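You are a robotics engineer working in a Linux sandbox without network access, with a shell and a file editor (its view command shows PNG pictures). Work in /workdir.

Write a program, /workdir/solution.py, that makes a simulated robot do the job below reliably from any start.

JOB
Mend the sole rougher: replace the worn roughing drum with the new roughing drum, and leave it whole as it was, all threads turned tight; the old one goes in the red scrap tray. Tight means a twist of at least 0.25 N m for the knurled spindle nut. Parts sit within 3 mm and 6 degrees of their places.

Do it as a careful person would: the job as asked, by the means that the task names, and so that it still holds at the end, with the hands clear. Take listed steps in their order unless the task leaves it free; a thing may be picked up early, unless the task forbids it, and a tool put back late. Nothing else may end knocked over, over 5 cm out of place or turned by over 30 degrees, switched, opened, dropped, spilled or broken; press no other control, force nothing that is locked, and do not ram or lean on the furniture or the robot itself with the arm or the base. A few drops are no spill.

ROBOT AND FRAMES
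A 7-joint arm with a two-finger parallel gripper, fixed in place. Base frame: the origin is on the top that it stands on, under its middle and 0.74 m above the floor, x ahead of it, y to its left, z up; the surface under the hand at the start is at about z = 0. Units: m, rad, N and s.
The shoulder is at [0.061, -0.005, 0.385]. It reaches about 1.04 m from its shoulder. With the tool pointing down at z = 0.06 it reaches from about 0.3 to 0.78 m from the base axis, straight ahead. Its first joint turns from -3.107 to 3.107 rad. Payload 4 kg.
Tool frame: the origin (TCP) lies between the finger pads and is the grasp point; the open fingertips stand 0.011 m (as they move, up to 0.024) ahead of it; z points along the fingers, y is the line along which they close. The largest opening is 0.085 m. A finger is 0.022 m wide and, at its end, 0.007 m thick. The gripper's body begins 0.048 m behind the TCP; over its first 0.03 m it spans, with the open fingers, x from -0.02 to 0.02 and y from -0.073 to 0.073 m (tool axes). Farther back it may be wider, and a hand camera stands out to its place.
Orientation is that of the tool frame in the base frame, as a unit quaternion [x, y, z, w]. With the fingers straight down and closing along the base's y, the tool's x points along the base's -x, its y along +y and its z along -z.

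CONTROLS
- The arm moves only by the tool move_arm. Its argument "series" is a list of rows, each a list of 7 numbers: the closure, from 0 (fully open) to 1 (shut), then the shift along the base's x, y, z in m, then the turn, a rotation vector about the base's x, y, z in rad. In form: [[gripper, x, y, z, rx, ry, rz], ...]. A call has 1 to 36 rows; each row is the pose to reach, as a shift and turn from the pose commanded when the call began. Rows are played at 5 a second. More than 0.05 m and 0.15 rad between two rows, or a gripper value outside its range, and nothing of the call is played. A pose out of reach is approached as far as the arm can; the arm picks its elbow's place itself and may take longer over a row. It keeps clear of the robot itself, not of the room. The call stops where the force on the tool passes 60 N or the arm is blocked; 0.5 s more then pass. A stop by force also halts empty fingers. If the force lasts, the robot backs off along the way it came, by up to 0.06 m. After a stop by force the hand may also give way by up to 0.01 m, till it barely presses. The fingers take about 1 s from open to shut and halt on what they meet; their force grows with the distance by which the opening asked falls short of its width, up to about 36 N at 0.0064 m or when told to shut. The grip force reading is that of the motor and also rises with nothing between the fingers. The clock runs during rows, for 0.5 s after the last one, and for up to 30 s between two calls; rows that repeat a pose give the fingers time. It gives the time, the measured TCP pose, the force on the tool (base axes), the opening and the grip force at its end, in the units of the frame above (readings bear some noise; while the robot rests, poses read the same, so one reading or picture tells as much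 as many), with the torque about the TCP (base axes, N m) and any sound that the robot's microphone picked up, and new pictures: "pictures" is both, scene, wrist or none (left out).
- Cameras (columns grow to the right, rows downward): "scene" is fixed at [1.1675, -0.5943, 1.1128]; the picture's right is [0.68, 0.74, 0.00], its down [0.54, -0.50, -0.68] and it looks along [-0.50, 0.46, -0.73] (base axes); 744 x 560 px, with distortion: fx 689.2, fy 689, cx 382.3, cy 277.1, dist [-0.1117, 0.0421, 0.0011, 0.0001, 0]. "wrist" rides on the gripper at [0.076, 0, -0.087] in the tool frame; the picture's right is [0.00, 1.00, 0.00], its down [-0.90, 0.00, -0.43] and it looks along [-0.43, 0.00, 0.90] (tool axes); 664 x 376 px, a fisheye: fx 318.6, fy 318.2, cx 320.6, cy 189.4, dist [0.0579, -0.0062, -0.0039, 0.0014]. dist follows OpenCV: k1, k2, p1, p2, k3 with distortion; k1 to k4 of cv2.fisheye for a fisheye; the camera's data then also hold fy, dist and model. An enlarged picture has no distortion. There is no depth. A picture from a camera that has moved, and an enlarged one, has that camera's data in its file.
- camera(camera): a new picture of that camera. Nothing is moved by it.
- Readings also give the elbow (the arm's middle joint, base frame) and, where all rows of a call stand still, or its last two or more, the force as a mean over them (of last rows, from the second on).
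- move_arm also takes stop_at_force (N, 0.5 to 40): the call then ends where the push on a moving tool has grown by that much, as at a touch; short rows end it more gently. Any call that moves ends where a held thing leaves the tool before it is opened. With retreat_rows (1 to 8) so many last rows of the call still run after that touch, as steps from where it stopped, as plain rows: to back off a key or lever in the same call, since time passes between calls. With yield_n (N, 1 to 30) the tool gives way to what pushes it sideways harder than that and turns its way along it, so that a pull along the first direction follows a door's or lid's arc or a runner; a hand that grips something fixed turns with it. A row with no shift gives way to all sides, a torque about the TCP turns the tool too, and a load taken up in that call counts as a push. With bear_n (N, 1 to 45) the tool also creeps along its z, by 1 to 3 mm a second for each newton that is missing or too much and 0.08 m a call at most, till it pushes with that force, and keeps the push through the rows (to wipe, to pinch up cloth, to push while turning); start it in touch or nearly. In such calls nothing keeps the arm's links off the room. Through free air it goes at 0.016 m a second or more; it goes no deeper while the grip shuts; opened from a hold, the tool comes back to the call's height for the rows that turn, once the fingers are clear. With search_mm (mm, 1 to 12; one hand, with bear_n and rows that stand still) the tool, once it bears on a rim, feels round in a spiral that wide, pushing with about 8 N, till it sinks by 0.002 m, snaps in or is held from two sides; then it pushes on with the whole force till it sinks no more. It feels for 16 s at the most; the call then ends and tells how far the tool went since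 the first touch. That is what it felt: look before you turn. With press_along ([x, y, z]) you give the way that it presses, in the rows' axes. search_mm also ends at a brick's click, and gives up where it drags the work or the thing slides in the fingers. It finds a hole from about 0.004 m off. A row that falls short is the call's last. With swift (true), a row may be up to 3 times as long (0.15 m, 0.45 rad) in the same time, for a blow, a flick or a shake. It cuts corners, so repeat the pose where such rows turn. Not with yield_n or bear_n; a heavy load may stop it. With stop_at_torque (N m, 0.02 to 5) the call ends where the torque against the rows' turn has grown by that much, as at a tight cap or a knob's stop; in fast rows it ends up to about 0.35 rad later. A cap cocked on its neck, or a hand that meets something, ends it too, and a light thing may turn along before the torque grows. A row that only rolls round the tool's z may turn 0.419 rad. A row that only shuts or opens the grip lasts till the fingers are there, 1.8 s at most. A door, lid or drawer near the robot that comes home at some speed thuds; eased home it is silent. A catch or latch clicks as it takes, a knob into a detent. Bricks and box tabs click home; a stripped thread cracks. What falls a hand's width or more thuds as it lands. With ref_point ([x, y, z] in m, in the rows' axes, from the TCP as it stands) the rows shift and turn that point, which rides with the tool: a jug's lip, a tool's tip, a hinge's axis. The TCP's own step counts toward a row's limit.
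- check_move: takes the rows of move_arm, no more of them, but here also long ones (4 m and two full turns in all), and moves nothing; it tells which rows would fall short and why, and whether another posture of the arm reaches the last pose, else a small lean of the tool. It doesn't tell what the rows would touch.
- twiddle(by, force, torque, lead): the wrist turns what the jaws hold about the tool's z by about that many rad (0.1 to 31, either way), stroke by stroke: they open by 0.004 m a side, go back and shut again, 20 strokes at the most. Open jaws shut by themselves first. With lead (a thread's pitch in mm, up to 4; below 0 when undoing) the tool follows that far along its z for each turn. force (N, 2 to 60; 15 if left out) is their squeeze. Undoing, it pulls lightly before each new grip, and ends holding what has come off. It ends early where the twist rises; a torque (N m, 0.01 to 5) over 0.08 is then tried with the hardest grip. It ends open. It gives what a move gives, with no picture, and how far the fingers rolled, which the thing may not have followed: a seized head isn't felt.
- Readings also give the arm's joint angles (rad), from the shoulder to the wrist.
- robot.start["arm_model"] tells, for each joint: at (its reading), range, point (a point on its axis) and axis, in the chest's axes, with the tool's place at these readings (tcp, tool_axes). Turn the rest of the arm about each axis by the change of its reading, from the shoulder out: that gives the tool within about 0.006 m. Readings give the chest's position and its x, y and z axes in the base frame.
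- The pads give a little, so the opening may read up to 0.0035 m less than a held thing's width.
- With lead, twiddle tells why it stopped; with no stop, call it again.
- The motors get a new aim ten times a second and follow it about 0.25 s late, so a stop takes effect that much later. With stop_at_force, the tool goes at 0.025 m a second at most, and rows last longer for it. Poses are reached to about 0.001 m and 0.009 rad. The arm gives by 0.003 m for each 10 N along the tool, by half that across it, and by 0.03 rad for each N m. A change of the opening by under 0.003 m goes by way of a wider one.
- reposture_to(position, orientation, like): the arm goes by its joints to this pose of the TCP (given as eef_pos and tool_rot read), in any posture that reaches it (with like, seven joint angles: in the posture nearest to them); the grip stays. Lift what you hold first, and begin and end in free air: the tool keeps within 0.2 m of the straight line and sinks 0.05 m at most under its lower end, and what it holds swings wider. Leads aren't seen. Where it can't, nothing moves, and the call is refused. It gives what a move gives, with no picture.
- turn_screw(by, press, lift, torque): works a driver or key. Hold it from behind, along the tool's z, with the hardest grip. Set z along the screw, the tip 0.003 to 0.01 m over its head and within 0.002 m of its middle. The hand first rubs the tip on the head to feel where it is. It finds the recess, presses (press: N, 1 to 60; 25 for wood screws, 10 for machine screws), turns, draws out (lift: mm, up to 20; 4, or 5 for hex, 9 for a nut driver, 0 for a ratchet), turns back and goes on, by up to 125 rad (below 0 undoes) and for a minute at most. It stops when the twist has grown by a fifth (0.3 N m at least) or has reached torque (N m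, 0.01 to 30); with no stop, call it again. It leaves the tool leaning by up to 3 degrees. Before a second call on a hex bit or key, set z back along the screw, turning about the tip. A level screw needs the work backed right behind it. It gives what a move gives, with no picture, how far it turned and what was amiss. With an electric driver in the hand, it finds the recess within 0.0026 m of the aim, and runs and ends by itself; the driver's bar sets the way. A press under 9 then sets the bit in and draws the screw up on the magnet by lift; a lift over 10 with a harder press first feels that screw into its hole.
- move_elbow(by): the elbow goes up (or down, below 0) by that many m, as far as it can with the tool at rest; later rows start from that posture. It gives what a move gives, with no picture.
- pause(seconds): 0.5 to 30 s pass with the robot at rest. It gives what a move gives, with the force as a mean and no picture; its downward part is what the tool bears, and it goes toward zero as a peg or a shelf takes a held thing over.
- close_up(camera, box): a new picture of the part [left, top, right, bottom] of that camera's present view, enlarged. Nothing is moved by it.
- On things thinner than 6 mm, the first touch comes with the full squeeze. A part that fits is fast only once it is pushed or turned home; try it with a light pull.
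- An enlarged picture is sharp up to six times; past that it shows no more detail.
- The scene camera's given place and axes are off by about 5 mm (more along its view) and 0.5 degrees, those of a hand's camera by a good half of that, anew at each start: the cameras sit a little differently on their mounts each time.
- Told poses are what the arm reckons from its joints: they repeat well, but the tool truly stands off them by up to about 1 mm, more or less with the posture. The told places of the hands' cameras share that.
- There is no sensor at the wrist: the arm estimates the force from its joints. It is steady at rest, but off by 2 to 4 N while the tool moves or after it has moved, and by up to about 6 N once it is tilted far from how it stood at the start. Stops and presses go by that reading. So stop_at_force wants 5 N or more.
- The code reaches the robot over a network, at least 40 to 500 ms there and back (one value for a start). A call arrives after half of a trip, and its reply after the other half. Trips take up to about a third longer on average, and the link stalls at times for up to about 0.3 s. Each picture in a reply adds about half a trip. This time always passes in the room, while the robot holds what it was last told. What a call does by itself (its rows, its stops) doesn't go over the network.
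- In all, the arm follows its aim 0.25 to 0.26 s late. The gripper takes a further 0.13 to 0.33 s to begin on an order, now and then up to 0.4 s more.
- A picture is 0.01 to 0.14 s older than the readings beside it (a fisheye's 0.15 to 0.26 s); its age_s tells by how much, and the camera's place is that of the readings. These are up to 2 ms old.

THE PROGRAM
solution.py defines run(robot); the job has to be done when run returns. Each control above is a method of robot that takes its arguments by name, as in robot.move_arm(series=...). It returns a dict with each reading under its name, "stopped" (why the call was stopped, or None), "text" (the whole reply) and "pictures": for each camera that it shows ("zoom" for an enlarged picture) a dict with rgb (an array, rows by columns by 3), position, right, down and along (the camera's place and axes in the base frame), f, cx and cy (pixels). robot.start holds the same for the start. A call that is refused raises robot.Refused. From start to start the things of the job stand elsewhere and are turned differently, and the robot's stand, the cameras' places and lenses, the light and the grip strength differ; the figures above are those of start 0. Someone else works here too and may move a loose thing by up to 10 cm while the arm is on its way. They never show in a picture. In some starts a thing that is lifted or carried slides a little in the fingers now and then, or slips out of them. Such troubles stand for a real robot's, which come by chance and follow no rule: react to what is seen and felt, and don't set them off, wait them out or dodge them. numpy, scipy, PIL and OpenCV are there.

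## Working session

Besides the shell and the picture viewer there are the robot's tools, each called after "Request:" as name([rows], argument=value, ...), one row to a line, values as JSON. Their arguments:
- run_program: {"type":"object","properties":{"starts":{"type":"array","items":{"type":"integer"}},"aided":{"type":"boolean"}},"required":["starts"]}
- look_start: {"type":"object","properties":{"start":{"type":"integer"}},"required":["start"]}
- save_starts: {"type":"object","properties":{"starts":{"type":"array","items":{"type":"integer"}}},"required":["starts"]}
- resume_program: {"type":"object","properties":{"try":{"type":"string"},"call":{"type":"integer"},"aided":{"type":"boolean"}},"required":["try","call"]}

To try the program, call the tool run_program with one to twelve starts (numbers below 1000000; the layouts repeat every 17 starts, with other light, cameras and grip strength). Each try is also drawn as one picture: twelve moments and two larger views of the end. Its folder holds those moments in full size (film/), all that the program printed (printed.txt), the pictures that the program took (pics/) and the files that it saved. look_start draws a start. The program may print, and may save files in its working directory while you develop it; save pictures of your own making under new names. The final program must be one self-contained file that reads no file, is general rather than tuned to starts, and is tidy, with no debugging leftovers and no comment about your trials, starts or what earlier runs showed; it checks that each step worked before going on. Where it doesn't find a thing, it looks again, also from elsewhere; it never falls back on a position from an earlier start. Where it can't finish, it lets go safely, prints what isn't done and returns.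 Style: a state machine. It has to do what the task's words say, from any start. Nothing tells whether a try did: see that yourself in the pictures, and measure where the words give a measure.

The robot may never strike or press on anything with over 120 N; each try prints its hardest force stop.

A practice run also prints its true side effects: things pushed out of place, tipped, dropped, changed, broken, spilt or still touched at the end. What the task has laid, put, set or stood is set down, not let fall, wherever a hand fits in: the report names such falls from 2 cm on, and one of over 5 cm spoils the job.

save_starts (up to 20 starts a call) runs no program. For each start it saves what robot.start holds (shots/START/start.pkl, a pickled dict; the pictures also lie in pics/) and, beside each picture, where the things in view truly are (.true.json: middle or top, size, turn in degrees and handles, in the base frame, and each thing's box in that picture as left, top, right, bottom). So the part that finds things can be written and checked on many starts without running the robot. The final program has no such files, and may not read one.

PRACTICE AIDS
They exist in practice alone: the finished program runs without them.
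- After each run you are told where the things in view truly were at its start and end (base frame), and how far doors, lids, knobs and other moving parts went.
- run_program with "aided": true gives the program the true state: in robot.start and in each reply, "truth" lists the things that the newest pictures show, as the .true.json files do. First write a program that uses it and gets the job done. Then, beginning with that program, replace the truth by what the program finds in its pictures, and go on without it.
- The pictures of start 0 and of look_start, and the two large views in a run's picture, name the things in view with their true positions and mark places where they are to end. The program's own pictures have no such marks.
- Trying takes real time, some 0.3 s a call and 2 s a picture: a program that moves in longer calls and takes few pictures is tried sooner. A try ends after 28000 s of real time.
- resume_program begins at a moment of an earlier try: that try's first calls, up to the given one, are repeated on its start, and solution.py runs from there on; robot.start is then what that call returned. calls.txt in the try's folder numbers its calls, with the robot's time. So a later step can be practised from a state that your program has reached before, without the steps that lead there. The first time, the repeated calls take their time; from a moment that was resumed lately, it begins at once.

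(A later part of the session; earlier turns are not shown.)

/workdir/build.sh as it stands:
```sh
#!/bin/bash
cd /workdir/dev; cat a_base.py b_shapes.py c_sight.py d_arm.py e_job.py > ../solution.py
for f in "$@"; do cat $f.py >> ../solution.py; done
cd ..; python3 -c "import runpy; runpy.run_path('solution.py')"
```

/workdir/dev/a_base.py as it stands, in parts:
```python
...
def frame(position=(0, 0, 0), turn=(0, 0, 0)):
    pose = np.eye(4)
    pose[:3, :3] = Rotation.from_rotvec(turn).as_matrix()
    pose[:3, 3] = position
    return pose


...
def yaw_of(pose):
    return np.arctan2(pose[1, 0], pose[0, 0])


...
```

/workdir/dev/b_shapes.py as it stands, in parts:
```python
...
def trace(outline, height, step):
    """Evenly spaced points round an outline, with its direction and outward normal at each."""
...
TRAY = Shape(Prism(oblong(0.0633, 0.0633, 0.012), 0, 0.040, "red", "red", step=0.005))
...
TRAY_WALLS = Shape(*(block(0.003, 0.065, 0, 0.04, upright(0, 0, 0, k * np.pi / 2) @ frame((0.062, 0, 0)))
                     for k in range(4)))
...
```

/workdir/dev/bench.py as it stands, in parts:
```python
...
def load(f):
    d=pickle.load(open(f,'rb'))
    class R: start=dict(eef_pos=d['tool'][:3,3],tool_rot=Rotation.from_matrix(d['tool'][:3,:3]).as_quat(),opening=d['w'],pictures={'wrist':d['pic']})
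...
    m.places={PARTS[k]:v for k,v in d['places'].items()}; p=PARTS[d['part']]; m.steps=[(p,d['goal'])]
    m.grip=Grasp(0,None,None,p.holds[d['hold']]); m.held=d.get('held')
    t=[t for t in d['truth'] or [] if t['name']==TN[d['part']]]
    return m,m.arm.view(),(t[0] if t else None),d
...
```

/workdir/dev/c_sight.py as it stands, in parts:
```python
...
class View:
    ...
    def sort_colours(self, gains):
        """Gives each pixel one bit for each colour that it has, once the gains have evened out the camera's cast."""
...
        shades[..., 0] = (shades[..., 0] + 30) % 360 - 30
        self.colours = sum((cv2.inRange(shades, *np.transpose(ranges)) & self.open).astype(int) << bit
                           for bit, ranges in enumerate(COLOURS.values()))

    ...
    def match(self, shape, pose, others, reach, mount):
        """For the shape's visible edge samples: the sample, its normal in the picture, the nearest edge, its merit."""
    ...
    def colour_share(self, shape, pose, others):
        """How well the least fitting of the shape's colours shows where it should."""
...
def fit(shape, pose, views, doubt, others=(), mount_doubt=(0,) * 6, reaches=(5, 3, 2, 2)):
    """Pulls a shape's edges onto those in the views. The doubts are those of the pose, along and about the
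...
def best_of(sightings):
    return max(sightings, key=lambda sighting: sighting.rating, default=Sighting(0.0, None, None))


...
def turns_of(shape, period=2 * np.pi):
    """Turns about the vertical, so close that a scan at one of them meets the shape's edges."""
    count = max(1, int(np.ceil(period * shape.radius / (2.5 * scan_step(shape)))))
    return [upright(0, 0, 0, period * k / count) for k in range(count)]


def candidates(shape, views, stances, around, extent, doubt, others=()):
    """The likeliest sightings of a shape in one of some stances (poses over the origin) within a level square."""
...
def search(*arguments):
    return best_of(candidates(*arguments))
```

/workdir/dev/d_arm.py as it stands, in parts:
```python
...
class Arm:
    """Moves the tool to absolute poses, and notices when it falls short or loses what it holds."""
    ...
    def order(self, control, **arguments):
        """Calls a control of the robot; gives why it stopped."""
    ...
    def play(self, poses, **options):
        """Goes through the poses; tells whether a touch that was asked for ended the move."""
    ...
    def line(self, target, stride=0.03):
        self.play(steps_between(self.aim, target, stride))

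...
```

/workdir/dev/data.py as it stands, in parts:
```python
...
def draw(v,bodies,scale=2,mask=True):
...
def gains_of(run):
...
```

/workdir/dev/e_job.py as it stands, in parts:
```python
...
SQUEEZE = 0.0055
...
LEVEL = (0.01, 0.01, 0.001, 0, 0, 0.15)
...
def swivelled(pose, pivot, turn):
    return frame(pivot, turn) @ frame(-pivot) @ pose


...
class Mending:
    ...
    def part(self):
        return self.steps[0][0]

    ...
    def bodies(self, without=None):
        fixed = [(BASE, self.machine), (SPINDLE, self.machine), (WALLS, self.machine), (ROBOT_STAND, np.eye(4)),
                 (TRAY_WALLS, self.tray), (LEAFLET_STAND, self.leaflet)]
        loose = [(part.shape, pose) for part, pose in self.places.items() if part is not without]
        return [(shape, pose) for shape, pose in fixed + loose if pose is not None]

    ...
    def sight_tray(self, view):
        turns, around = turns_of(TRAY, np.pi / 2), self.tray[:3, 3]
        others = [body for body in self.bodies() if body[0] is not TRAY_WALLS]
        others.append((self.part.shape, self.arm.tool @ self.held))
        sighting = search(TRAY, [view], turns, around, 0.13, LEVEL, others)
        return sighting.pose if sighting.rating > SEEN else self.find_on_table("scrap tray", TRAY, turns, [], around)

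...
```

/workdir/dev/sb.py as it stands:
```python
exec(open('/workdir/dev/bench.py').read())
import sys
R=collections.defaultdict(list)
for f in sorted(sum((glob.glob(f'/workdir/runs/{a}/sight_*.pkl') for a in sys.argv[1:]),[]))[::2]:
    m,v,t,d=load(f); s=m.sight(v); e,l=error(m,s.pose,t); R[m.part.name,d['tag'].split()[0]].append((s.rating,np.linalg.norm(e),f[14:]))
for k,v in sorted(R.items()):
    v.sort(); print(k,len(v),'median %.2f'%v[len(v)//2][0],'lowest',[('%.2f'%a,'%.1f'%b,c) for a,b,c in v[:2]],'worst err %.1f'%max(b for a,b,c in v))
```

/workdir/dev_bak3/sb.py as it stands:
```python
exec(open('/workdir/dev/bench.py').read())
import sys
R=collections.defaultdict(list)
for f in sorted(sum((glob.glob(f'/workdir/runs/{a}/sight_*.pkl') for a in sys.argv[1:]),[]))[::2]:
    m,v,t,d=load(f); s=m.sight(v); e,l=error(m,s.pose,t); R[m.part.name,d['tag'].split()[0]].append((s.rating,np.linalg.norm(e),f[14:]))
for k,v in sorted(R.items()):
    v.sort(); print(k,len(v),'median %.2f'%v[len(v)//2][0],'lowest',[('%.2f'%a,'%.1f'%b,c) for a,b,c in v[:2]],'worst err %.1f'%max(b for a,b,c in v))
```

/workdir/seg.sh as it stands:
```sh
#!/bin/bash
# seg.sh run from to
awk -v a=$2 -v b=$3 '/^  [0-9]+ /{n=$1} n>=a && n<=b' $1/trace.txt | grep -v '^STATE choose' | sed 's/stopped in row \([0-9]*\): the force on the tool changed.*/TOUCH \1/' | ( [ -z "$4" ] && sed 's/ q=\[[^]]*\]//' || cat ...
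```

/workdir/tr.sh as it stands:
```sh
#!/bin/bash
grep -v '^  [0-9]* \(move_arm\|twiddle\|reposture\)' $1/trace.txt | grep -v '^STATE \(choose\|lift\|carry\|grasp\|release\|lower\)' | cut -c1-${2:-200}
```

```bash
cd /workdir && ./tr.sh runs/028_start218 170 | head -90; ./seg.sh runs/028_start218 128 158 q | cut -c1-260
```

```text
STATE survey guard laid aside
  CAL [ 469.8 -154.9    0. ] 0.01 [0.7 3.5 3.9] [0.03, -0.04, 0.03] err=[-0.2  0.  -1.4] lean=0.0/0 yaw=0.0
  SURVEY tray [ 692.  -112.6   -0.7] leaflet [566.7 181.4  -1.6] drum [ 641.6 -336.8   -1.7]
STATE approach guard laid aside
  grip cost 0.10 [-0.34, 0.58, 0.0, 1.86, 0.0, 0.71, 0.34]
  HELD carry guard 0.79 shift=[-0.6 -0.5 -0.5] err=[ 0.   0.2 -1. ] lean=0.5/0 yaw=-0.0
  SIGHT release guard 0.82 err=[-0.2  0.7 -1.5] lean=0.0/0 yaw=-0.1
STATE approach spindle nut laid aside
  grip cost 0.44 [-0.36, 0.65, 0.0, 1.87, 0.0, 0.62, 0.1]
STATE unscrew spindle nut laid aside
  HELD carry spindle nut 0.69 shift=[-1.  -0.2  3.3] err=[-0.7  0.9 -1.8] lean=0.3/0 yaw=1.2
  SIGHT release spindle nut 0.75 err=[-0.5  0.3 -1.3] lean=0.0/0 yaw=17.9
STATE approach clamp flange laid aside
  grip cost 0.08 [-0.36, 0.68, 0.0, 1.88, 0.0, 0.59, 0.1]
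  HELD carry clamp flange 0.16 shift=[0. 0. 0.] err=[ 0.1 -0.2 -0.9] lean=0.4/1
  SIGHT release clamp flange 0.00 none
SETBACK State.RELEASE Setback('it is not seen where it was put')
STATE hunt clamp flange laid aside
  FALLEN hunt clamp flange 0.85 err=[-0.5 -0.1  1.5] lean=4.0/0
  FALLEN hunt clamp flange 0.45 err=[-0.   0.4 -0.9] lean=1.0/0
  FALLEN hunt clamp flange 0.39 err=[-51.  103.7  16.4] lean=85.5/0
  FALLEN hunt clamp flange 0.45 err=[-87.3 -69.1   9.9] lean=96.1/0
STATE approach clamp flange laid aside
SETBACK State.APPROACH Setback('it cannot be reached')
STATE hunt clamp flange laid aside
  FALLEN hunt clamp flange 0.87 err=[-0.2  0.1 -2.3] lean=2.5/0
  FALLEN hunt clamp flange 0.45 err=[-0.1  0.4 -0.5] lean=0.7/0
  FALLEN hunt clamp flange 0.34 err=[ 32.2 -64.6  15.9] lean=90.0/0
  FALLEN hunt clamp flange 0.27 err=[ 23.1 -67.3  40.3] lean=86.6/0
STATE approach brass brush laid aside
  grip cost 0.01 [-0.36, 0.7, 0.0, 1.88, 0.0, 0.56, 0.1]
  HELD carry brass brush 0.56 shift=[ 0.8 -0.5 -2.2] err=[0.7 0.2 1.5] lean=0.6/0
  SIGHT release brass brush 0.76 err=[-0.1 -0.1 -0.8] lean=0.0/0
STATE approach spacer laid aside
  grip cost 0.79 [-0.36, 0.76, 0.0, 1.89, 0.0, 0.49, 0.1]
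  HELD carry spacer 0.83 shift=[-0.1  0.1  0.9] err=[-0.2  0.7 -1.3] lean=0.5/0
  SIGHT release spacer 0.81 err=[ 0.8 -0.  -0.6] lean=0.0/0
STATE approach worn drum put in the scrap tray
  grip cost 2.07 [-0.75, 1.01, 0.0, 1.68, -0.71, 0.9, 2.63]
  HELD carry worn drum 0.93 shift=[-0.4 -0.3  0.4] err=[ 0.4  0.5 -1.2] lean=0.3/0
SETBACK State.CARRY Hindered('stopped in row 16: the arm was blocked (forearm on something outside); the commanded pose is now the measured one')
  HELD carry worn drum 0.89 shift=[-2.2  0.3  3.1] err=[-0.6  1.1 -1. ] lean=0.4/2
SETBACK State.CARRY Hindered('stopped in row 16: the arm was blocked (forearm on something outside); the commanded pose is now the measured one')
  UNWIND
  HELD carry worn drum 0.94 shift=[ 0.1 -0.2  0.1] err=[-0.2  0.7 -1.5] lean=0.2/2
  HELD carry worn drum 0.93 shift=[-0.8 -0.1  0.6] err=[-0.2  0.8  0.2] lean=0.3/3
  HELD lower worn drum 0.92 shift=[ 0.   0.1 -0.1] err=[-0.7  1.3  0.3] lean=0.5/2
  SIGHT release worn drum 0.81 err=[-0.2  0.5 -2. ] lean=0.0/0
STATE approach new drum fitted to the machine
  SIGHT approach new drum 0.80 err=[ 0.4  0.1 -0.8] lean=0.0/0
  SIGHT approach new drum 0.86 err=[ 0.2 -0.1 -0.4] lean=0.0/0
  grip cost 1.36 [-0.76, 1.17, 0.0, 1.42, -1.25, 0.53, 2.09]
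  HELD carry new drum 0.95 shift=[-0.2  0.5  1. ] err=[0.3 0.1 0.2] lean=0.2/0
  SIGHT release new drum 0.87 err=[ 0.6  0.1 -0.9] lean=1.1/0
STATE approach spacer fitted to the machine
  SIGHT approach spacer 0.92 err=[ 0.8  0.1 -0.4] lean=0.0/0
  SIGHT approach spacer 0.76 err=[ 0.4 -0.1 -0.8] lean=0.0/0
  grip cost 0.72 [-0.03, 1.03, 0.0, 1.54, 0.0, 0.57, 0.04]
  HELD carry spacer 0.73 shift=[ 0.6 -0.1  0. ] err=[-0.2  0.4 -1.1] lean=0.7/0
  SIGHT release spacer 0.79 err=[0.6 0.4 0.3] lean=0.9/0
STATE approach brass brush fitted to the machine
  SIGHT approach brass brush 0.80 err=[-0.  -0.2 -0.4] lean=0.0/0
  SIGHT approach brass brush 0.66 err=[-0.2 -0.2 -0.9] lean=0.0/0
  grip cost 0.02 [-0.53, 1.08, 0.0, 1.34, 0.0, 0.72, 0.01]
  HELD carry brass brush 0.52 shift=[ 1.  -0.6 -0.4] err=[0.9 0.6 0.5] lean=0.8/0
  SIGHT release brass brush 0.77 err=[ 0.6 -0.   0. ] lean=0.4/0
STATE approach clamp flange fitted to the machine
  SIGHT approach clamp flange 0.34 err=[ 0.3  0.5 -0.1] lean=0.0/0
SETBACK State.APPROACH Setback('it is not where it was')
STATE hunt clamp flange fitted to the machine
  FALLEN hunt clamp flange 0.86 err=[-0.5  0.1  1.5] lean=4.8/0
  FALLEN hunt clamp flange 0.45 err=[ 0.   0.4 -0.5] lean=1.2/0
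  FALLEN hunt clamp flange 0.37 err=[-88.4 -63.   11.9] lean=87.0/0
  FALLEN hunt clamp flange 0.45 err=[-78.  -69.1  11.9] lean=95.8/0
STATE approach clamp flange fitted to the machine
  SIGHT approach clamp flange 0.28 err=[-8.9 12.4 10.9] lean=84.2/0
SETBACK State.APPROACH Setback('it is not where it was')
STATE hunt clamp flange fitted to the machine
  FALLEN hunt clamp flange 0.85 err=[-0.2  0.  -1.4] lean=2.3/0
  FALLEN hunt clamp flange 0.47 err=[ 0.1  0.4 -0.5] lean=0.7/0
  FALLEN hunt clamp flange 0.48 err=[-85.8 -68.4   9.6] lean=99.5/0
  FALLEN hunt clamp flange 0.33 err=[ 29.5 -64.   16. ] lean=88.5/0
STATE approach clamp flange fitted to the machine
SETBACK State.APPROACH Setback('it cannot be reached')
STATE hunt clamp flange fitted to the machine
  UNWIND
  FALLEN hunt clamp flange 0.85 err=[-0.4 -0.3 -1.2] lean=2.4/0
  FALLEN hunt clamp flange 0.44 err=[-0.   0.4 -0.7] lean=0.6/0
  FALLEN hunt clamp flange 0.30 err=[  56.2 -106.6   43.8] lean=89.6/0
  FALLEN hunt clamp flange 0.44 err=[-97.7 -68.4   9.2] lean=99.1/0
  128 move_arm[5] t=500.5 p=[0.5909, -0.0152, 0.0265] F=[0.7, 1.2, -1.4] w=0.03 g=34.2 q=[0.22, 1.07, 0.43, 1.54, -0.62, 0.68, 0.51] ["TOUCH 5
STATE release spacer laid aside
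  129 move_arm[3] t=502.4 p=[0.5909, -0.0152, 0.0264] F=[0.7, 1.5, -2.1] w=0.0429 g=0.0 q=[0.22, 1.07, 0.43, 1.54, -0.62, 0.68, 0.51] 
  130 move_arm[5] t=504.1 p=[0.5907, -0.0146, 0.0968] F=[1.1, 0.8, -1.5] w=0.0429 g=0.0 q=[0.25, 0.94, 0.48, 1.55, -0.55, 0.8, 0.46] 
  131 move_arm[2 wrist] t=505.3 p=[0.5908, -0.015, 0.0965] F=[1.2, 0.7, -1.8] w=0.0429 g=0.1 q=[0.25, 0.94, 0.48, 1.55, -0.55, 0.8, 0.46] 
  SIGHT release spacer 0.81 err=[ 0.8 -0.  -0.6] lean=0.0/0
STATE approach worn drum put in the scrap tray
  132 move_arm[15] t=509.5 p=[0.4514, -0.2226, 0.1602] F=[2.2, -0.6, -2.5] w=0.0686 g=0.0 q=[-0.92, 0.88, -0.11, 1.58, -0.48, 1.09, 2.45] 
STATE grasp worn drum put in the scrap tray
  grip cost 2.07 [-0.75, 1.01, 0.0, 1.68, -0.71, 0.9, 2.63]
  133 move_arm[3] t=510.9 p=[0.4638, -0.1798, 0.0951] F=[1.1, -0.6, -1.9] w=0.0686 g=0.0 q=[-0.87, 0.98, -0.15, 1.66, -0.52, 0.9, 2.48] 
  134 move_arm[7] t=513.1 p=[0.4675, -0.1626, 0.0704] F=[1.7, -0.6, -2.4] w=0.0686 g=0.0 q=[-0.84, 1.02, -0.16, 1.68, -0.55, 0.83, 2.5] 
  135 move_arm[3] t=515.8 p=[0.4677, -0.1627, 0.0707] F=[2.6, -0.5, -2.0] w=0.0512 g=25.5 q=[-0.84, 1.02, -0.16, 1.68, -0.55, 0.83, 2.5] 
STATE lift worn drum put in the scrap tray
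  136 move_arm[8] t=518.2 p=[0.4678, -0.1631, 0.1888] F=[1.9, -0.4, -2.7] w=0.0512 g=25.5 q=[-0.83, 0.78, -0.14, 1.68, -0.51, 1.04, 2.37] 
STATE carry worn drum put in the scrap tray
  137 move_arm[20] t=523.0 p=[0.5532, -0.1842, 0.1379] F=[1.5, 0.2, -3.3] w=0.0512 g=25.8 q=[0.23, 0.94, 0.7, 1.58, -0.31, 0.79, 0.09] 
  138 move_arm[8] t=525.5 p=[0.6878, -0.1064, 0.1722] F=[0.4, -0.1, -1.9] w=0.0512 g=25.7 q=[0.61, 1.1, 1.01, 1.53, -0.58, 0.57, -0.7] 
  139 move_arm[1] t=526.5 p=[0.688, -0.1059, 0.172] F=[-1.0, 1.4, -1.7] w=0.0512 g=25.7 q=[0.61, 1.09, 1.01, 1.53, -0.58, 0.57, -0.7] 
  140 move_arm[2 wrist] t=527.7 p=[0.688, -0.1058, 0.1722] F=[-1.0, 1.2, -1.5] w=0.0512 g=25.4 q=[0.61, 1.09, 1.01, 1.53, -0.58, 0.57, -0.7] 
  HELD carry worn drum 0.93 shift=[-0.4 -0.3  0.4] err=[ 0.4  0.5 -1.2] lean=0.3/0
  141 move_arm[8] t=530.4 p=[0.6903, -0.112, 0.3797] F=[2.6, 1.2, -2.4] w=0.0512 g=25.7 q=[0.04, 0.96, 0.93, 0.55, -0.74, 1.81, -0.97] 
  142 move_arm[2 wrist] t=531.6 p=[0.6907, -0.1121, 0.3801] F=[1.4, 0.4, -1.9] w=0.0512 g=26.0 q=[0.04, 0.96, 0.93, 0.55, -0.74, 1.8, -0.97] 
  143 move_arm[20] t=536.6 p=[0.6902, -0.112, 0.3799] F=[1.4, 0.4, -1.7] w=0.0512 g=25.9 q=[-0.02, 0.91, 0.6, 0.56, -0.46, 1.74, 1.24] 
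  144 move_arm[1] t=537.7 p=[0.69, -0.1129, 0.38] F=[1.0, 1.0, -2.1] w=0.0512 g=25.7 q=[-0.02, 0.92, 0.61, 0.56, -0.48, 1.74, 1.36] 
  145 move_arm[2 both] t=538.9 p=[0.6901, -0.1127, 0.3802] F=[1.4, 0.2, -2.3] w=0.0512 g=25.6 q=[-0.02, 0.92, 0.61, 0.56, -0.48, 1.74, 1.36] 
  146 move_arm[16] t=544.4 p=[0.6882, -0.1091, 0.1013] F=[0.4, -0.7, 1.1] w=0.0505 g=23.6 q=[0.64, 1.3, 1.11, 1.56, -1.02, 0.55, -0.41] ['the forearm leant on something, up to 46 N', 'hardest press of base, trunk or arm so far: 38 N', 'stops so far: 1', 'stopp
SETBACK State.CARRY Hindered('stopped in row 16: the arm was blocked (forearm on something outside); the commanded pose is now the measured one')
STATE lift worn drum put in the scrap tray
  147 move_arm[4] t=546.1 p=[0.6888, -0.109, 0.1579] F=[0.1, -1.9, 2.3] w=0.0505 g=23.6 q=[0.66, 1.21, 1.18, 1.56, -0.94, 0.63, -0.43] ['the forearm leant on something, up to 22 N', 'hardest press of base, trunk or arm so far: 38 N', 'stops so far: 1']
STATE carry worn drum put in the scrap tray
  148 move_arm[1] t=547.1 p=[0.6852, -0.1167, 0.1744] F=[1.0, 0.6, 0.0] w=0.0505 g=23.3 q=[0.67, 1.21, 1.23, 1.54, -0.89, 0.69, -0.49] ['the forearm leant on something, up to 50 N', 'hardest press of base, trunk or arm so far: 50 N', 'stops so far: 1']
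  149 move_arm[1] t=548.1 p=[0.6854, -0.1157, 0.174] F=[-0.5, 2.2, -2.0] w=0.0505 g=23.7 q=[0.67, 1.21, 1.23, 1.53, -0.89, 0.7, -0.5] ['the forearm leant on something, up to 62 N', 'hardest press of base, trunk or arm so far: 62 N', 'stops so far: 1']
  150 move_arm[2 wrist] t=549.4 p=[0.6854, -0.116, 0.1742] F=[0.2, 1.9, -1.5] w=0.0505 g=23.2 q=[0.67, 1.21, 1.23, 1.53, -0.89, 0.7, -0.5] ['the forearm leant on something, up to 57 N', 'hardest press of base, trunk or arm so far: 62 N', 'stops so far: 1']
  HELD carry worn drum 0.89 shift=[-2.2  0.3  3.1] err=[-0.6  1.1 -1. ] lean=0.4/2
  151 move_arm[8] t=552.3 p=[0.6895, -0.103, 0.376] F=[1.2, 0.8, -3.8] w=0.0505 g=23.5 q=[0.11, 0.99, 1.16, 0.62, -0.92, 1.83, -0.89] ['the forearm leant on something, up to 57 N', 'hardest press of base, trunk or arm so far: 62 N', 'stops so far: 1']
  152 move_arm[2 wrist] t=553.7 p=[0.6901, -0.1024, 0.3767] F=[2.4, 0.4, -3.1] w=0.0505 g=23.7 q=[0.11, 0.99, 1.16, 0.61, -0.92, 1.83, -0.89] ['hardest press of base, trunk or arm so far: 62 N', 'stops so far: 1']
  153 move_arm[20] t=558.7 p=[0.6902, -0.1071, 0.3782] F=[0.7, 0.1, -2.5] w=0.0505 g=23.1 q=[0.04, 0.94, 0.86, 0.58, -0.68, 1.78, 1.31] ['hardest press of base, trunk or arm so far: 62 N', 'stops so far: 1']
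  154 move_arm[1] t=559.8 p=[0.6909, -0.1096, 0.3789] F=[1.5, 0.7, -2.4] w=0.0505 g=23.0 q=[0.04, 0.95, 0.89, 0.57, -0.7, 1.78, 1.43] ['hardest press of base, trunk or arm so far: 62 N', 'stops so far: 1']
  155 move_arm[2 both] t=561.0 p=[0.6908, -0.1097, 0.3787] F=[2.0, 0.2, -1.9] w=0.0505 g=23.5 q=[0.04, 0.95, 0.89, 0.57, -0.7, 1.78, 1.43] ['hardest press of base, trunk or arm so far: 62 N', 'stops so far: 1']
  156 move_arm[16] t=566.2 p=[0.6893, -0.1103, 0.1314] F=[0.5, 3.0, -4.0] w=0.0505 g=23.5 q=[0.65, 1.27, 1.22, 1.59, -1.19, 0.66, -0.05] ['the forearm leant on something, up to 48 N', 'hardest press of base, trunk or arm so far: 62 N', 'stops so far: 2', 'stop
SETBACK State.CARRY Hindered('stopped in row 16: the arm was blocked (forearm on something outside); the commanded pose is now the measured one')
STATE lift worn drum put in the scrap tray
  157 move_arm[4] t=567.8 p=[0.6897, -0.1093, 0.186] F=[-0.3, 1.5, -0.6] w=0.0505 g=23.1 q=[0.67, 1.2, 1.29, 1.58, -1.09, 0.74, -0.09] ['the forearm leant on something, up to 28 N', 'hardest press of base, trunk or arm so far: 62 N', 'stops so far: 2']
STATE carry worn drum put in the scrap tray
  158 move_arm[2] t=569.2 p=[0.6903, -0.1147, 0.1905] F=[-0.2, 4.2, -3.9] w=0.0505 g=23.0 q=[0.67, 1.21, 1.32, 1.56, -1.08, 0.77, -0.21] ['the forearm leant on something, up to 60 N', 'hardest press of base, trunk or arm so far: 62 N', 'stops so far: 3', 'stop
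  UNWIND
```

```bash
cd /workdir && python3 - <<'EOF'
p='dev/c_sight.py'; s=open(p).read()
s=s.replace('np.float32(self.image * gains).clip(0, min(1, *gains))','np.float32((self.image * gains).clip(0, min(1, *gains)))')
open(p,'w').write(s)
EOF
rm -f runs/*/gains.json; ./build.sh z_log; diff -r dev_bak3 dev | head -150; python3 - <<'EOF'
exec(open('/workdir/dev/bench.py').read())
for r in sorted(glob.glob('/workdir/runs/028*')): print(r,gains_of(r))
EOF
```

```text
diff -r dev_bak3/b_shapes.py dev/b_shapes.py
8c8
<     "dark": ((-30, 330), (0, 0.26), (0, 0.6)), "grey": ((-30, 330), (0, 0.17), (0.2, 1)),
---
>     "dark": ((-30, 330), (0, 0.15), (0, 0.52)), "grey": ((-30, 330), (0, 0.14), (0.2, 1)),
9a10
> TABLE_RGB = np.array([0.755, 0.7, 0.59])  # as a camera without a cast shows it
diff -r dev_bak3/bench.py dev/bench.py
7c7
<     m=Mending(R); m.arm.mount=d['mount']; m.machine,m.tray,m.leaflet=d['machine'],d['tray'],d['leaflet']
---
>     m=Mending(R); m.arm.gains=d.get('gains') or gains_of(os.path.dirname(f)); m.arm.mount=d['mount']; m.machine,m.tray,m.leaflet=d['machine'],d['tray'],d['leaflet']
20c20
<         v=View(lens); v.pose=pose; v.open=op; v.colours=v.colours*op; vs.append(v)
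---
>         v=View(lens,m.arm.gains['wrist']); v.pose=pose; v.open=op; v.colours=v.colours*op; vs.append(v)
diff -r dev_bak3/c_sight.py dev/c_sight.py
13c13
<     def __init__(self, picture, tool=None, opening=None, mount=np.eye(4)):
---
>     def __init__(self, picture, gains, tool=None, opening=None, mount=np.eye(4)):
24c24,29
<         shades = cv2.cvtColor(cv2.GaussianBlur(image, (0, 0), 0.8) / 255, cv2.COLOR_RGB2HSV).clip(0, (360, 1, 1))
---
>         self.image = cv2.GaussianBlur(image, (0, 0), 0.8) / 255
>         self.sort_colours(gains)
> 
>     def sort_colours(self, gains):
>         """Gives each pixel one bit for each colour that it has, once the gains have evened out the camera's cast."""
>         shades = cv2.cvtColor(np.float32((self.image * gains).clip(0, min(1, *gains))), cv2.COLOR_RGB2HSV)
diff -r dev_bak3/d_arm.py dev/d_arm.py
108c108
<         self.held_width = None
---
>         self.held_width, self.gains = None, {"wrist": np.ones(3), "scene": np.ones(3)}
115,116c115,116
<         picture = self.reading["pictures"][camera]
<         return View(picture, self.tool, self.reading["opening"], self.mount) if camera == "wrist" else View(picture)
---
>         hand = (self.tool, self.reading["opening"], self.mount) if camera == "wrist" else ()
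>         return View(self.reading["pictures"][camera], self.gains[camera], *hand)
diff -r dev_bak3/data.py dev/data.py
6a7
> ONE=np.ones(3)
20c21
<     return View(p) if e['cam']=='scene' else View(p,np.array(e['tool']),e['w'])
---
>     return View(p,ONE) if e['cam']=='scene' else View(p,ONE,np.array(e['tool']),e['w'])
55c56
<     return dict(truth=tr),View(st['pictures']['scene']),View(st['pictures']['wrist'],tool,st['opening'])
---
>     return dict(truth=tr),View(st['pictures']['scene'],ONE),View(st['pictures']['wrist'],ONE,tool,st['opening'])
64c65
<     return View(p) if e['cam']=='scene' else View(p,np.array(e['tool']),e['w'],mount)
---
>     return View(p,ONE) if e['cam']=='scene' else View(p,ONE,np.array(e['tool']),e['w'],mount)
74a76,84
> 
> def gains_of(run):
>     f=run+'/gains.json'
>     if not os.path.exists(f):
>         es=entries(run); m=Mending.__new__(Mending); m.machine=machine(es); m.tray=m.leaflet=None; m.places={guard:raised(m.machine,.034)}
>         m.spots=apply(m.machine,BENCH.reshape(-1,3)); m.arm=type('A',(),dict(gains={'wrist':ONE,'scene':ONE}))
>         for c in ('wrist','scene'): m.balance(c,[view(e) for e in es if e['tag'].startswith('survey') and e['cam']==c][:6 if c=='wrist' else 1])
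>         json.dump({k:v.tolist() for k,v in m.arm.gains.items()},open(f,'w'))
>     return {k:np.array(v) for k,v in json.load(open(f)).items()}
diff -r dev_bak3/e_job.py dev/e_job.py
44a45
> BENCH = np.mgrid[-0.45:0.45:0.01, -0.32:0.2:0.01, :1].squeeze(-1).T  # spots on the table, in the machine's frame
192,196c193,203
<     def map_table(self, views):
<         """Finds the bare table round the machine."""
<         x, y = np.meshgrid(np.arange(-0.45, 0.45, 0.01), np.arange(-0.32, 0.2, 0.01))
<         cells = apply(self.machine, np.column_stack([x.ravel(), y.ravel(), np.zeros(x.size)]))
<         votes = np.zeros(x.size)
---
>     def table_votes(self, view):
>         """For each spot: 1 where the view shows bare table, -2 where it shows something else, 0 where it is hidden."""
>         pixels = view.project(self.spots)
>         seen = look_up(view.open, pixels) * ~hidden_by(self.bodies(), view.pose[:3, 3], self.spots)
>         return seen * (3.0 * (look_up(view.colours, pixels) >> list(COLOURS).index("table") & 1) - 2)
> 
>     def balance(self, camera, views):
>         """Finds a camera's colour cast and exposure from the way that it shows the table."""
>         shades = np.vstack([look_up(view.image, view.project(self.spots[self.table_votes(view) > 0])) for view in views])
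>         if len(shades) > 50:
>             self.arm.gains[camera] = TABLE_RGB / np.percentile(shades, 40, axis=0)
198,202c205,210
<             pixels = view.project(cells)
<             seen = look_up(view.open, pixels) * ~hidden_by(self.bodies(), view.pose[:3, 3], cells)
<             votes += seen * (3.0 * (look_up(view.colours, pixels) >> list(COLOURS).index("table") & 1) - 2)
<         bare = np.pad((votes > 0).reshape(x.shape), 1).astype(np.uint8)
<         self.spots, self.room = cells, 0.01 * cv2.distanceTransform(bare, cv2.DIST_L2, 5)[1:-1, 1:-1].ravel()
---
>             view.sort_colours(self.arm.gains[camera])
> 
>     def map_table(self, views):
>         """Finds how much bare table lies round each spot."""
>         bare = sum(map(self.table_votes, views)).reshape(BENCH.shape[:2]) > 0
>         self.room = 0.01 * cv2.distanceTransform(np.pad(np.uint8(bare), 1), cv2.DIST_L2, 5)[1:-1, 1:-1].ravel()
478c486,489
<         wide = [views[0], *views[4:]]
---
>         self.spots = apply(self.machine, BENCH.reshape(-1, 3))
>         scene, wide = self.arm.view("scene"), [views[0], *views[4:]]
>         self.balance("wrist", views)
>         self.balance("scene", [scene])
480c491
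<         seeming = search(MACHINE, [self.arm.view("scene")], [stance], middle, 0.03, LEVEL)
---
>         seeming = search(MACHINE, [scene], [stance], middle, 0.03, LEVEL)
diff -r dev_bak3/z_log.py dev/z_log.py
51c51
<         _pickle.dump(dict(pic=pic,tool=m.arm.tool,w=m.arm.reading['opening'],mount=m.arm.mount,part=m.part.name,goal=m.steps[0][1],tag=tap.tag,call=tap.n,truth=tap.truth,machine=m.machine,tray=m.tray,leaflet=m.leaflet,places={p.name:q for p,q in m.places.items()},hold=int(m.grip is not None and m.grip.hold is not m.part.holds[0]),**k),open(f'{kind}_{tap.n:03d}.pkl','wb'))
---
>         _pickle.dump(dict(pic=pic,tool=m.arm.tool,w=m.arm.reading['opening'],mount=m.arm.mount,gains=m.arm.gains,part=m.part.name,goal=m.steps[0][1],tag=tap.tag,call=tap.n,truth=tap.truth,machine=m.machine,tray=m.tray,leaflet=m.leaflet,places={p.name:q for p,q in m.places.items()},hold=int(m.grip is not None and m.grip.hold is not m.part.holds[0]),**k),open(f'{kind}_{tap.n:03d}.pkl','wb'))
55c55
<     _wrap(Mending,'survey',None,lambda m,r:tap.say('  SURVEY tray',m.tray[:3,3]*1e3,'leaflet',None if m.leaflet is None else m.leaflet[:3,3]*1e3,'drum',m.places[new_drum][:3,3]*1e3))
---
>     _wrap(Mending,'survey',None,lambda m,r:tap.say('  SURVEY tray',m.tray[:3,3]*1e3,'leaflet',None if m.leaflet is None else m.leaflet[:3,3]*1e3,'drum',m.places[new_drum][:3,3]*1e3,'gains',m.arm.gains['wrist']*100,m.arm.gains['scene']*100))
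/workdir/runs/028_start204 {'wrist': array([1.12, 1.06, 1.03]), 'scene': array([1.26, 1.23, 1.21])}
/workdir/runs/028_start205 {'wrist': array([1.07, 1.08, 1.07]), 'scene': array([1.04, 1.01, 0.98])}
/workdir/runs/028_start210 {'wrist': array([0.97, 0.93, 0.9 ]), 'scene': array([1.09, 1.04, 1.01])}
/workdir/runs/028_start211 {'wrist': array([1.04, 1.02, 1.01]), 'scene': array([1.07, 1.07, 1.07])}
/workdir/runs/028_start212 {'wrist': array([0.85, 0.86, 0.9 ]), 'scene': array([0.85, 0.84, 0.85])}
/workdir/runs/028_start213 {'wrist': array([1.13, 1.14, 1.09]), 'scene': array([1.06, 1.06, 1.03])}
/workdir/runs/028_start214 {'wrist': array([1.09, 1.11, 1.09]), 'scene': array([1.09, 1.12, 1.13])}
/workdir/runs/028_start215 {'wrist': array([1.  , 1.03, 1.06]), 'scene': array([1.04, 1.09, 1.12])}
/workdir/runs/028_start216 {'wrist': array([1.14, 1.08, 1.  ]), 'scene': array([1.06, 1.01, 0.96])}
/workdir/runs/028_start217 {'wrist': array([1.2 , 1.24, 1.27]), 'scene': array([1.1 , 1.16, 1.25])}
/workdir/runs/028_start218 {'wrist': array([0.92, 1.01, 1.05]), 'scene': array([0.95, 0.99, 1.02])}
/workdir/runs/028_start219 {'wrist': array([0.87, 0.94, 0.99]), 'scene': array([0.97, 1.01, 1.04])}
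```

```bash
cd /workdir && export OMP_NUM_THREADS=1 OPENBLAS_NUM_THREADS=1 && (python3 dev/sb.py '028*' > /tmp/sb.txt 2>&1 &) ; cat > /tmp/t9.py <<'EOF'
exec(open('/workdir/dev/bench.py').read())
for f in ('runs/028_start218/held_140.pkl','runs/028_start218/held_150.pkl'):
    m,v,t,d=load(f)
    tr=[x for x in d['truth'] if 'tray' in x['name']]; print(tr, m.tray[:3,3])
    turns, around = turns_of(TRAY, np.pi / 2), m.tray[:3, 3]
    others = [body for body in m.bodies() if body[0] is not TRAY_WALLS]
    others.append((m.part.shape, m.arm.tool @ m.held))
    cs=candidates(TRAY, [v], turns, around, 0.13, LEVEL, others)
    for c in cs: print('%.2f'%c.rating,c.pose[:3,3]*1e3,np.degrees(yaw_of(c.pose)))
    s=fit(TRAY,m.tray,[v],LEVEL,others); print('direct',s.rating,s.pose[:3,3],v.colour_share(TRAY,s.pose,others))
    cv2.imwrite('/tmp/m%s.png'%f[-7:-4],draw(v,[(TRAY,s.pose),others[-1]]))
EOF
python3 /tmp/t9.py; sleep 60; cat /tmp/sb.txt
```

```text
[{'name': 'red scrap tray', 'top': [0.692, -0.114, 0.004], 'size': [0.118, 0.118], 'yaw': 123.0}, {'name': 'red scrap tray', 'centre': [0.692, -0.114, 0.02], 'size': [0.13, 0.13, 0.04], 'yaw': 123.0, 'tilt': 0, 'foot_top_z': [0.0, 0.04]}] [ 0.69 -0.11 -0.  ]
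0.31 [ 691.55 -118.27    0.1 ] 35.40693224800057
0.33 [ 697.37 -114.44   -0.25] 25.25175411734435
0.26 [ 684.1  -126.35   -0.07] 44.35332134901865
direct 0.671293616595091 [ 0.69 -0.11 -0.  ] 0.5
[{'name': 'red scrap tray', 'top': [0.692, -0.114, 0.004], 'size': [0.118, 0.118], 'yaw': 123.0}, {'name': 'red scrap tray', 'centre': [0.692, -0.114, 0.02], 'size': [0.13, 0.13, 0.04], 'yaw': 123.0, 'tilt': 0, 'foot_top_z': [0.0, 0.04]}] [ 0.69 -0.11 -0.  ]
direct 0.5130097829683719 [ 0.69 -0.11 -0.  ] 0.5
('brass brush', 'approach') 11 median 0.76 lowest [('0.70', '1.3', '028_start213/sight_128.pkl'), ('0.73', '1.6', '028_start212/sight_132.pkl')] worst err 1.7
('brass brush', 'release') 11 median 0.74 lowest [('0.69', '1.0', '028_start214/sight_143.pkl'), ('0.70', '0.9', '028_start204/sight_145.pkl')] worst err 1.9
('clamp flange', 'approach') 15 median 0.70 lowest [('0.32', '18.8', '028_start218/sight_260.pkl'), ('0.65', '1.1', '028_start218/sight_348.pkl')] worst err 18.8
('clamp flange', 'release') 11 median 0.72 lowest [('0.68', '0.9', '028_start211/sight_054.pkl'), ('0.69', '0.7', '028_start218/sight_053.pkl')] worst err 1.4
('guard', 'approach') 11 median 0.83 lowest [('0.77', '1.9', '028_start214/sight_186.pkl'), ('0.78', '1.9', '028_start217/sight_193.pkl')] worst err 2.5
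('guard', 'release') 12 median 0.82 lowest [('0.78', '1.8', '028_start214/sight_025.pkl'), ('0.80', '2.1', '028_start215/sight_026.pkl')] worst err 2.7
('new drum', 'approach') 11 median 0.77 lowest [('0.64', '0.9', '028_start219/sight_097.pkl'), ('0.69', '0.7', '028_start213/sight_095.pkl')] worst err 2.3
('new drum', 'release') 10 median 0.79 lowest [('0.71', '1.5', '028_start215/sight_113.pkl'), ('0.74', '1.2', '028_start213/sight_109.pkl')] worst err 1.6
('spacer', 'approach') 12 median 0.81 lowest [('0.75', '1.1', '028_start213/sight_114.pkl'), ('0.75', '1.0', '028_start217/sight_122.pkl')] worst err 1.5
('spacer', 'release') 11 median 0.84 lowest [('0.79', '1.1', '028_start215/sight_081.pkl'), ('0.80', '1.0', '028_start212/sight_081.pkl')] worst err 1.4
('spindle nut', 'approach') 13 median 0.79 lowest [('0.00', '0.0', '028_start216/sight_079.pkl'), ('0.00', '0.0', '028_start216/sight_231.pkl')] worst err 564.4
('spindle nut', 'release') 10 median 0.79 lowest [('0.69', '2.4', '028_start214/sight_179.pkl'), ('0.75', '2.2', '028_start217/sight_187.pkl')] worst err 2.4
('worn drum', 'release') 1 median 0.75 lowest [('0.75', '1.3', '028_start219/sight_092.pkl')] worst err 1.3
```

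View /tmp/m140.png

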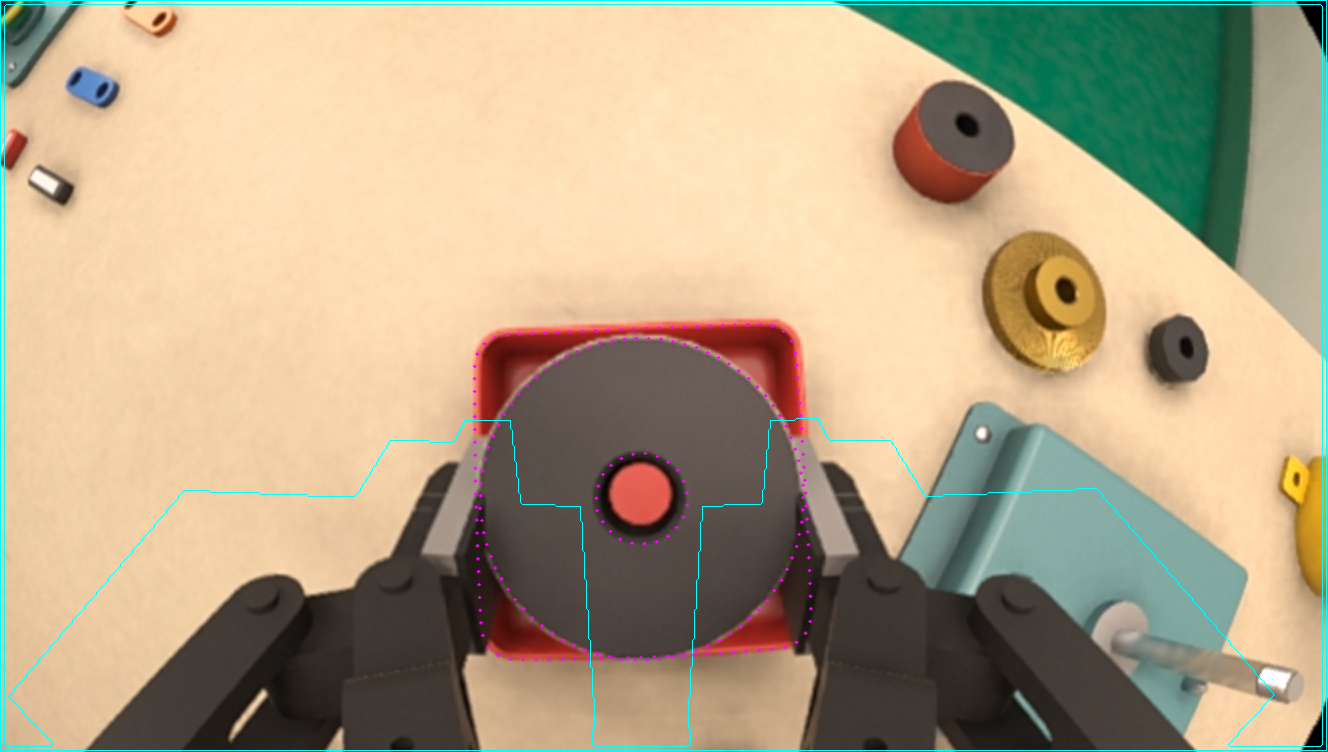

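```bash
cd /workdir && python3 - <<'EOF'
p='dev/e_job.py'; s=open(p).read()
s=s.replace('''        sighting = search(TRAY, [view], turns, around, 0.13, LEVEL, others)
        return''','''        sighting = best_of([fit(TRAY, self.tray, [view], LEVEL, others),
                            search(TRAY, [view], turns, around, 0.13, LEVEL, others)])
        return''')
open(p,'w').write(s)
EOF
cat > dev/z_elbow.py <<'EOF'

def run(robot):
    arm=Arm(robot); arm.width=0.0507-SQUEEZE
    def show(n):
        r=arm.reading; print(n,r['time_s'],r['eef_pos'],np.round(r['joint angles'],2).tolist(),r['elbow'],r['stopped'],'|',[l for l in r['text'].split('\n') if ':' not in l[:20] or 'elbow' in l][:4])
    show('start')
    arm.order('move_elbow',by=0.3); show('elbow')
    arm.order('move_elbow',by=0.3); show('elbow')
    arm.play([arm.aim]*2); show('still')
    for k in range(3):
        arm.line(arm.aim@frame(turn=(0,0,0))if k<0 else swivelled(arm.aim,arm.aim[:3,3],(0,0,-1.0))); show('roll')
    arm.order('move_elbow',by=0.3); show('elbow')
    for k in range(3):
        arm.line(swivelled(arm.aim,arm.aim[:3,3],(0,0,1.0))); show('roll')
        arm.order('move_elbow',by=0.3); show('elbow')
EOF
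./build.sh z_elbow; head -3 runs/028_start218/calls.txt; sed -n 138,143p runs/028_start218/calls.txt | cut -c1-150
```

```text
1 4.6 s move_arm
2 5.8 s move_arm
3 7.6 s move_arm
138 525.5 s move_arm
139 526.5 s move_arm
140 527.7 s move_arm
141 530.4 s move_arm
142 531.6 s move_arm
143 536.6 s move_arm
```

Request:
resume_program(try="028_start218", call=140)

```text
start 218: the program crashed; ended at 538 s after 5 calls; force stops 0; side effects: ro worn is still touched; picture: runs/031_start218/film.png
truly, at the start (base frame, m): new roughing drum middle [0.641, -0.337, 0.018], turned -46.0 degrees; brass brush middle [0.47, -0.155, 0.104], turned 0.0 degrees; clamp flange middle [0.47, -0.155, 0.122], turned 0.0 degrees; spindle guard middle [0.47, -0.142, 0.107], turned 0.0 degrees; knurled spindle nut middle [0.47, -0.155, 0.137], turned 0.0 degrees; worn roughing drum middle [0.47, -0.155, 0.06], turned 0.0 degrees; red scrap tray top [0.692, -0.114, 0.004], turned 123.0 degrees
truly, at the end (base frame, m): new roughing drum middle [0.641, -0.337, 0.018], turned -46.0 degrees; spindle spacer middle [0.59, -0.015, 0.007], turned 15.0 degrees; brass brush middle [0.559, -0.294, 0.012], turned -15.0 degrees; clamp flange middle [0.5, -0.015, 0.006], turned 15.0 degrees; spindle guard middle [0.27, -0.293, 0.073], turned 0.0 degrees; knurled spindle nut middle [0.471, -0.316, 0.009], turned 149.0 degrees; worn roughing drum middle [0.683, -0.113, 0.161], turned 159.0 degrees; red scrap tray top [0.692, -0.114, 0.004], turned 123.0 degrees; red scrap tray middle [0.692, -0.114, 0.02], turned 123.0 degrees; leaflet middle [0.567, 0.178, 0.133], turned -1.0 degrees
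start 527.7 [0.6879, -0.1058, 0.1724] [0.61, 1.09, 1.01, 1.53, -0.58, 0.57, -0.7] [0.373, 0.2089, 0.573] None | ['elbow: [0.373, 0.2089, 0.573]', "joints allow a turn about the tool's z of: [2.793, -5.061]"]
elbow 531.3 [0.688, -0.106, 0.1724] [0.27, 0.89, 0.32, 1.51, 0.57, 0.58, -1.6] [0.379, 0.083, 0.647] None | ['elbow: [0.379, 0.083, 0.647]', 'out of reach, approached as far as the arm can: row 1']
elbow 532.9 [0.6881, -0.106, 0.1723] [0.16, 0.88, 0.12, 1.5, 0.8, 0.65, -1.76] [0.382, 0.0449, 0.652] None | ['elbow: [0.382, 0.0449, 0.652]', 'out of reach, approached as far as the arm can: row 1']
still 534.1 [0.6879, -0.1059, 0.1721] [0.16, 0.88, 0.12, 1.5, 0.8, 0.65, -1.76] [0.3818, 0.0459, 0.6519] None | ['elbow: [0.3818, 0.0459, 0.6519]', "joints allow a turn about the tool's z of: [2.618, -5.061]"]
roll 536.6 [0.6883, -0.1061, 0.1721] [0.11, 1.3, 0.2, 0.5, 0.33, 1.65, -2.1] [0.4641, 0.039, 0.4969] None | ['elbow: [0.4641, 0.039, 0.4969]', "joints allow a turn about the tool's z of: [1.047, -5.236]"]
Traceback (most recent call last):
  File "solution.py", line 1406, in run
    arm.line(arm.aim@frame(turn=(0,0,0))if k<0 else swivelled(arm.aim,arm.aim[:3,3],(0,0,-1.0))); show('roll')
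    ~~~~~~~~^^^^^^^^^^^^^^^^^^^^^^^^^^^^^^^^^^^^^^^^^^^^^^^^^^^^^^^^^^^^^^^^^^^^^^^^^^^^^^^^^^^^
  File "solution.py", line 614, in line
    self.play(steps_between(self.aim, target, stride))
    ~~~~~~~~~^^^^^^^^^^^^^^^^^^^^^^^^^^^^^^^^^^^^^^^^^
  File "solution.py", line 608, in play
    raise Hindered(stopped or "a pose is out of reach")
<run_path>.Hindered: a pose is out of reach
```

```bash
cd /workdir && python3 - <<'EOF'
import glob,re,numpy as np
for f in sorted(glob.glob('runs/028*/trace.txt')):
    rows=[]; st=''
    for l in open(f):
        if l.startswith('STATE'): st=l.split()[1]
        m=re.match(r'  (\d+) (\w+).* q=(\[[^]]*\])',l)
        if m: q=eval(m[3]); rows.append((q[2]*np.sin(q[1]),q[2],int(m[1]),st))
        if 'CAL' in l: cal=l.split(']')[0]
    a=np.array([r[0] for r in rows]); k=np.abs(a).argmax()
    print(f[5:17],cal,'max %.2f q3 %.2f call %d %s'%rows[k],'crossings >.4:',int(((np.abs(a[1:])>.4)&(np.abs(a[:-1])<=.4)).sum()),'>.5:',int(((np.abs(a[1:])>.5)&(np.abs(a[:-1])<=.5)).sum()),'n',len(a), 'leant' in open(f).read())
EOF
grep -l leant runs/*/trace.txt; grep -h CAL runs/02[1-8]*/trace.txt | awk -F'[][]' '{print $2}' | sort -u | awk '{print $1,$2}' | tr '\n' ';'
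```

```text
028_start204   CAL [468.5  -5.2  -0.  max -0.86 q3 -1.10 call 30 unscrew crossings >.4: 6 >.5: 6 n 222 False
028_start205   CAL [370.8  -4.4  -0.  max -0.89 q3 -1.18 call 28 unscrew crossings >.4: 5 >.5: 3 n 224 False
028_start210   CAL [ 419.9 -205.3   -0.  max 0.84 q3 1.10 call 182 screw crossings >.4: 7 >.5: 8 n 207 False
028_start211   CAL [419.5 -55.6   0.  max -0.85 q3 -1.13 call 31 unscrew crossings >.4: 2 >.5: 3 n 220 False
028_start212   CAL [370.6 -54.9   0.  max 0.77 q3 1.14 call 178 screw crossings >.4: 4 >.5: 3 n 204 False
028_start213   CAL [370.8 -55.2  -0.  max -0.77 q3 -1.09 call 28 unscrew crossings >.4: 3 >.5: 3 n 198 False
028_start214   CAL [320.7 144.6  -0.  max 1.14 q3 1.99 call 180 approach crossings >.4: 4 >.5: 3 n 200 False
028_start215   CAL [ 420.5 -155.4   -0.  max -0.90 q3 -1.14 call 32 unscrew crossings >.4: 3 >.5: 2 n 225 False
028_start216   CAL [321.1 145.3   0.  max -0.95 q3 -1.23 call 30 unscrew crossings >.4: 17 >.5: 17 n 329 False
028_start217   CAL [ 420.4 -205.8    0.  max -0.87 q3 -1.00 call 104 carry crossings >.4: 5 >.5: 4 n 207 False
028_start218   CAL [ 469.8 -154.9    0.  max 1.27 q3 1.57 call 159 carry crossings >.4: 18 >.5: 17 n 400 True
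028_start219   CAL [ 449.4 -158.7   -0.  max -0.81 q3 -1.04 call 30 unscrew crossings >.4: 2 >.5: 2 n 197 False
runs/013_start0/trace.txt
runs/028_start218/trace.txt
4.7 -529.9;4.7 -529.9;4.7 -530.;419.2 -205.2;419.8 -154.5;419.9 -205.3;420.1 -204.7;420.4 -205.8;420.5 -155.4;448.3 -159.5;449.4 -158.7;469.7 -154.4;469.8 -154.9;479.5 -145.;479.5 -145.;319.5 145.5;319.6 145.5;319.9 144.8;320.1 144.6;320.4 144.2;320.7 144.6;321.1 145.3;368.8 -5.6;369.1 -55.8;369.7 -55.5;369.9 -55.6;370.1 -54.8;370.1 -54.8;370.5 -5.1;370.6 -5.1;370.6 -54.9;370.8 -4.4;370.8 -55.2;370.9 -4.4;419.5 -55.6;419.6 -54.4;420.1 -55.8;420.2 -55.9;468.5 -5.2;470.2 -6.1;470.6 -4.9;470.6 -5.;529.7 5.6;529.8 5.5;
```

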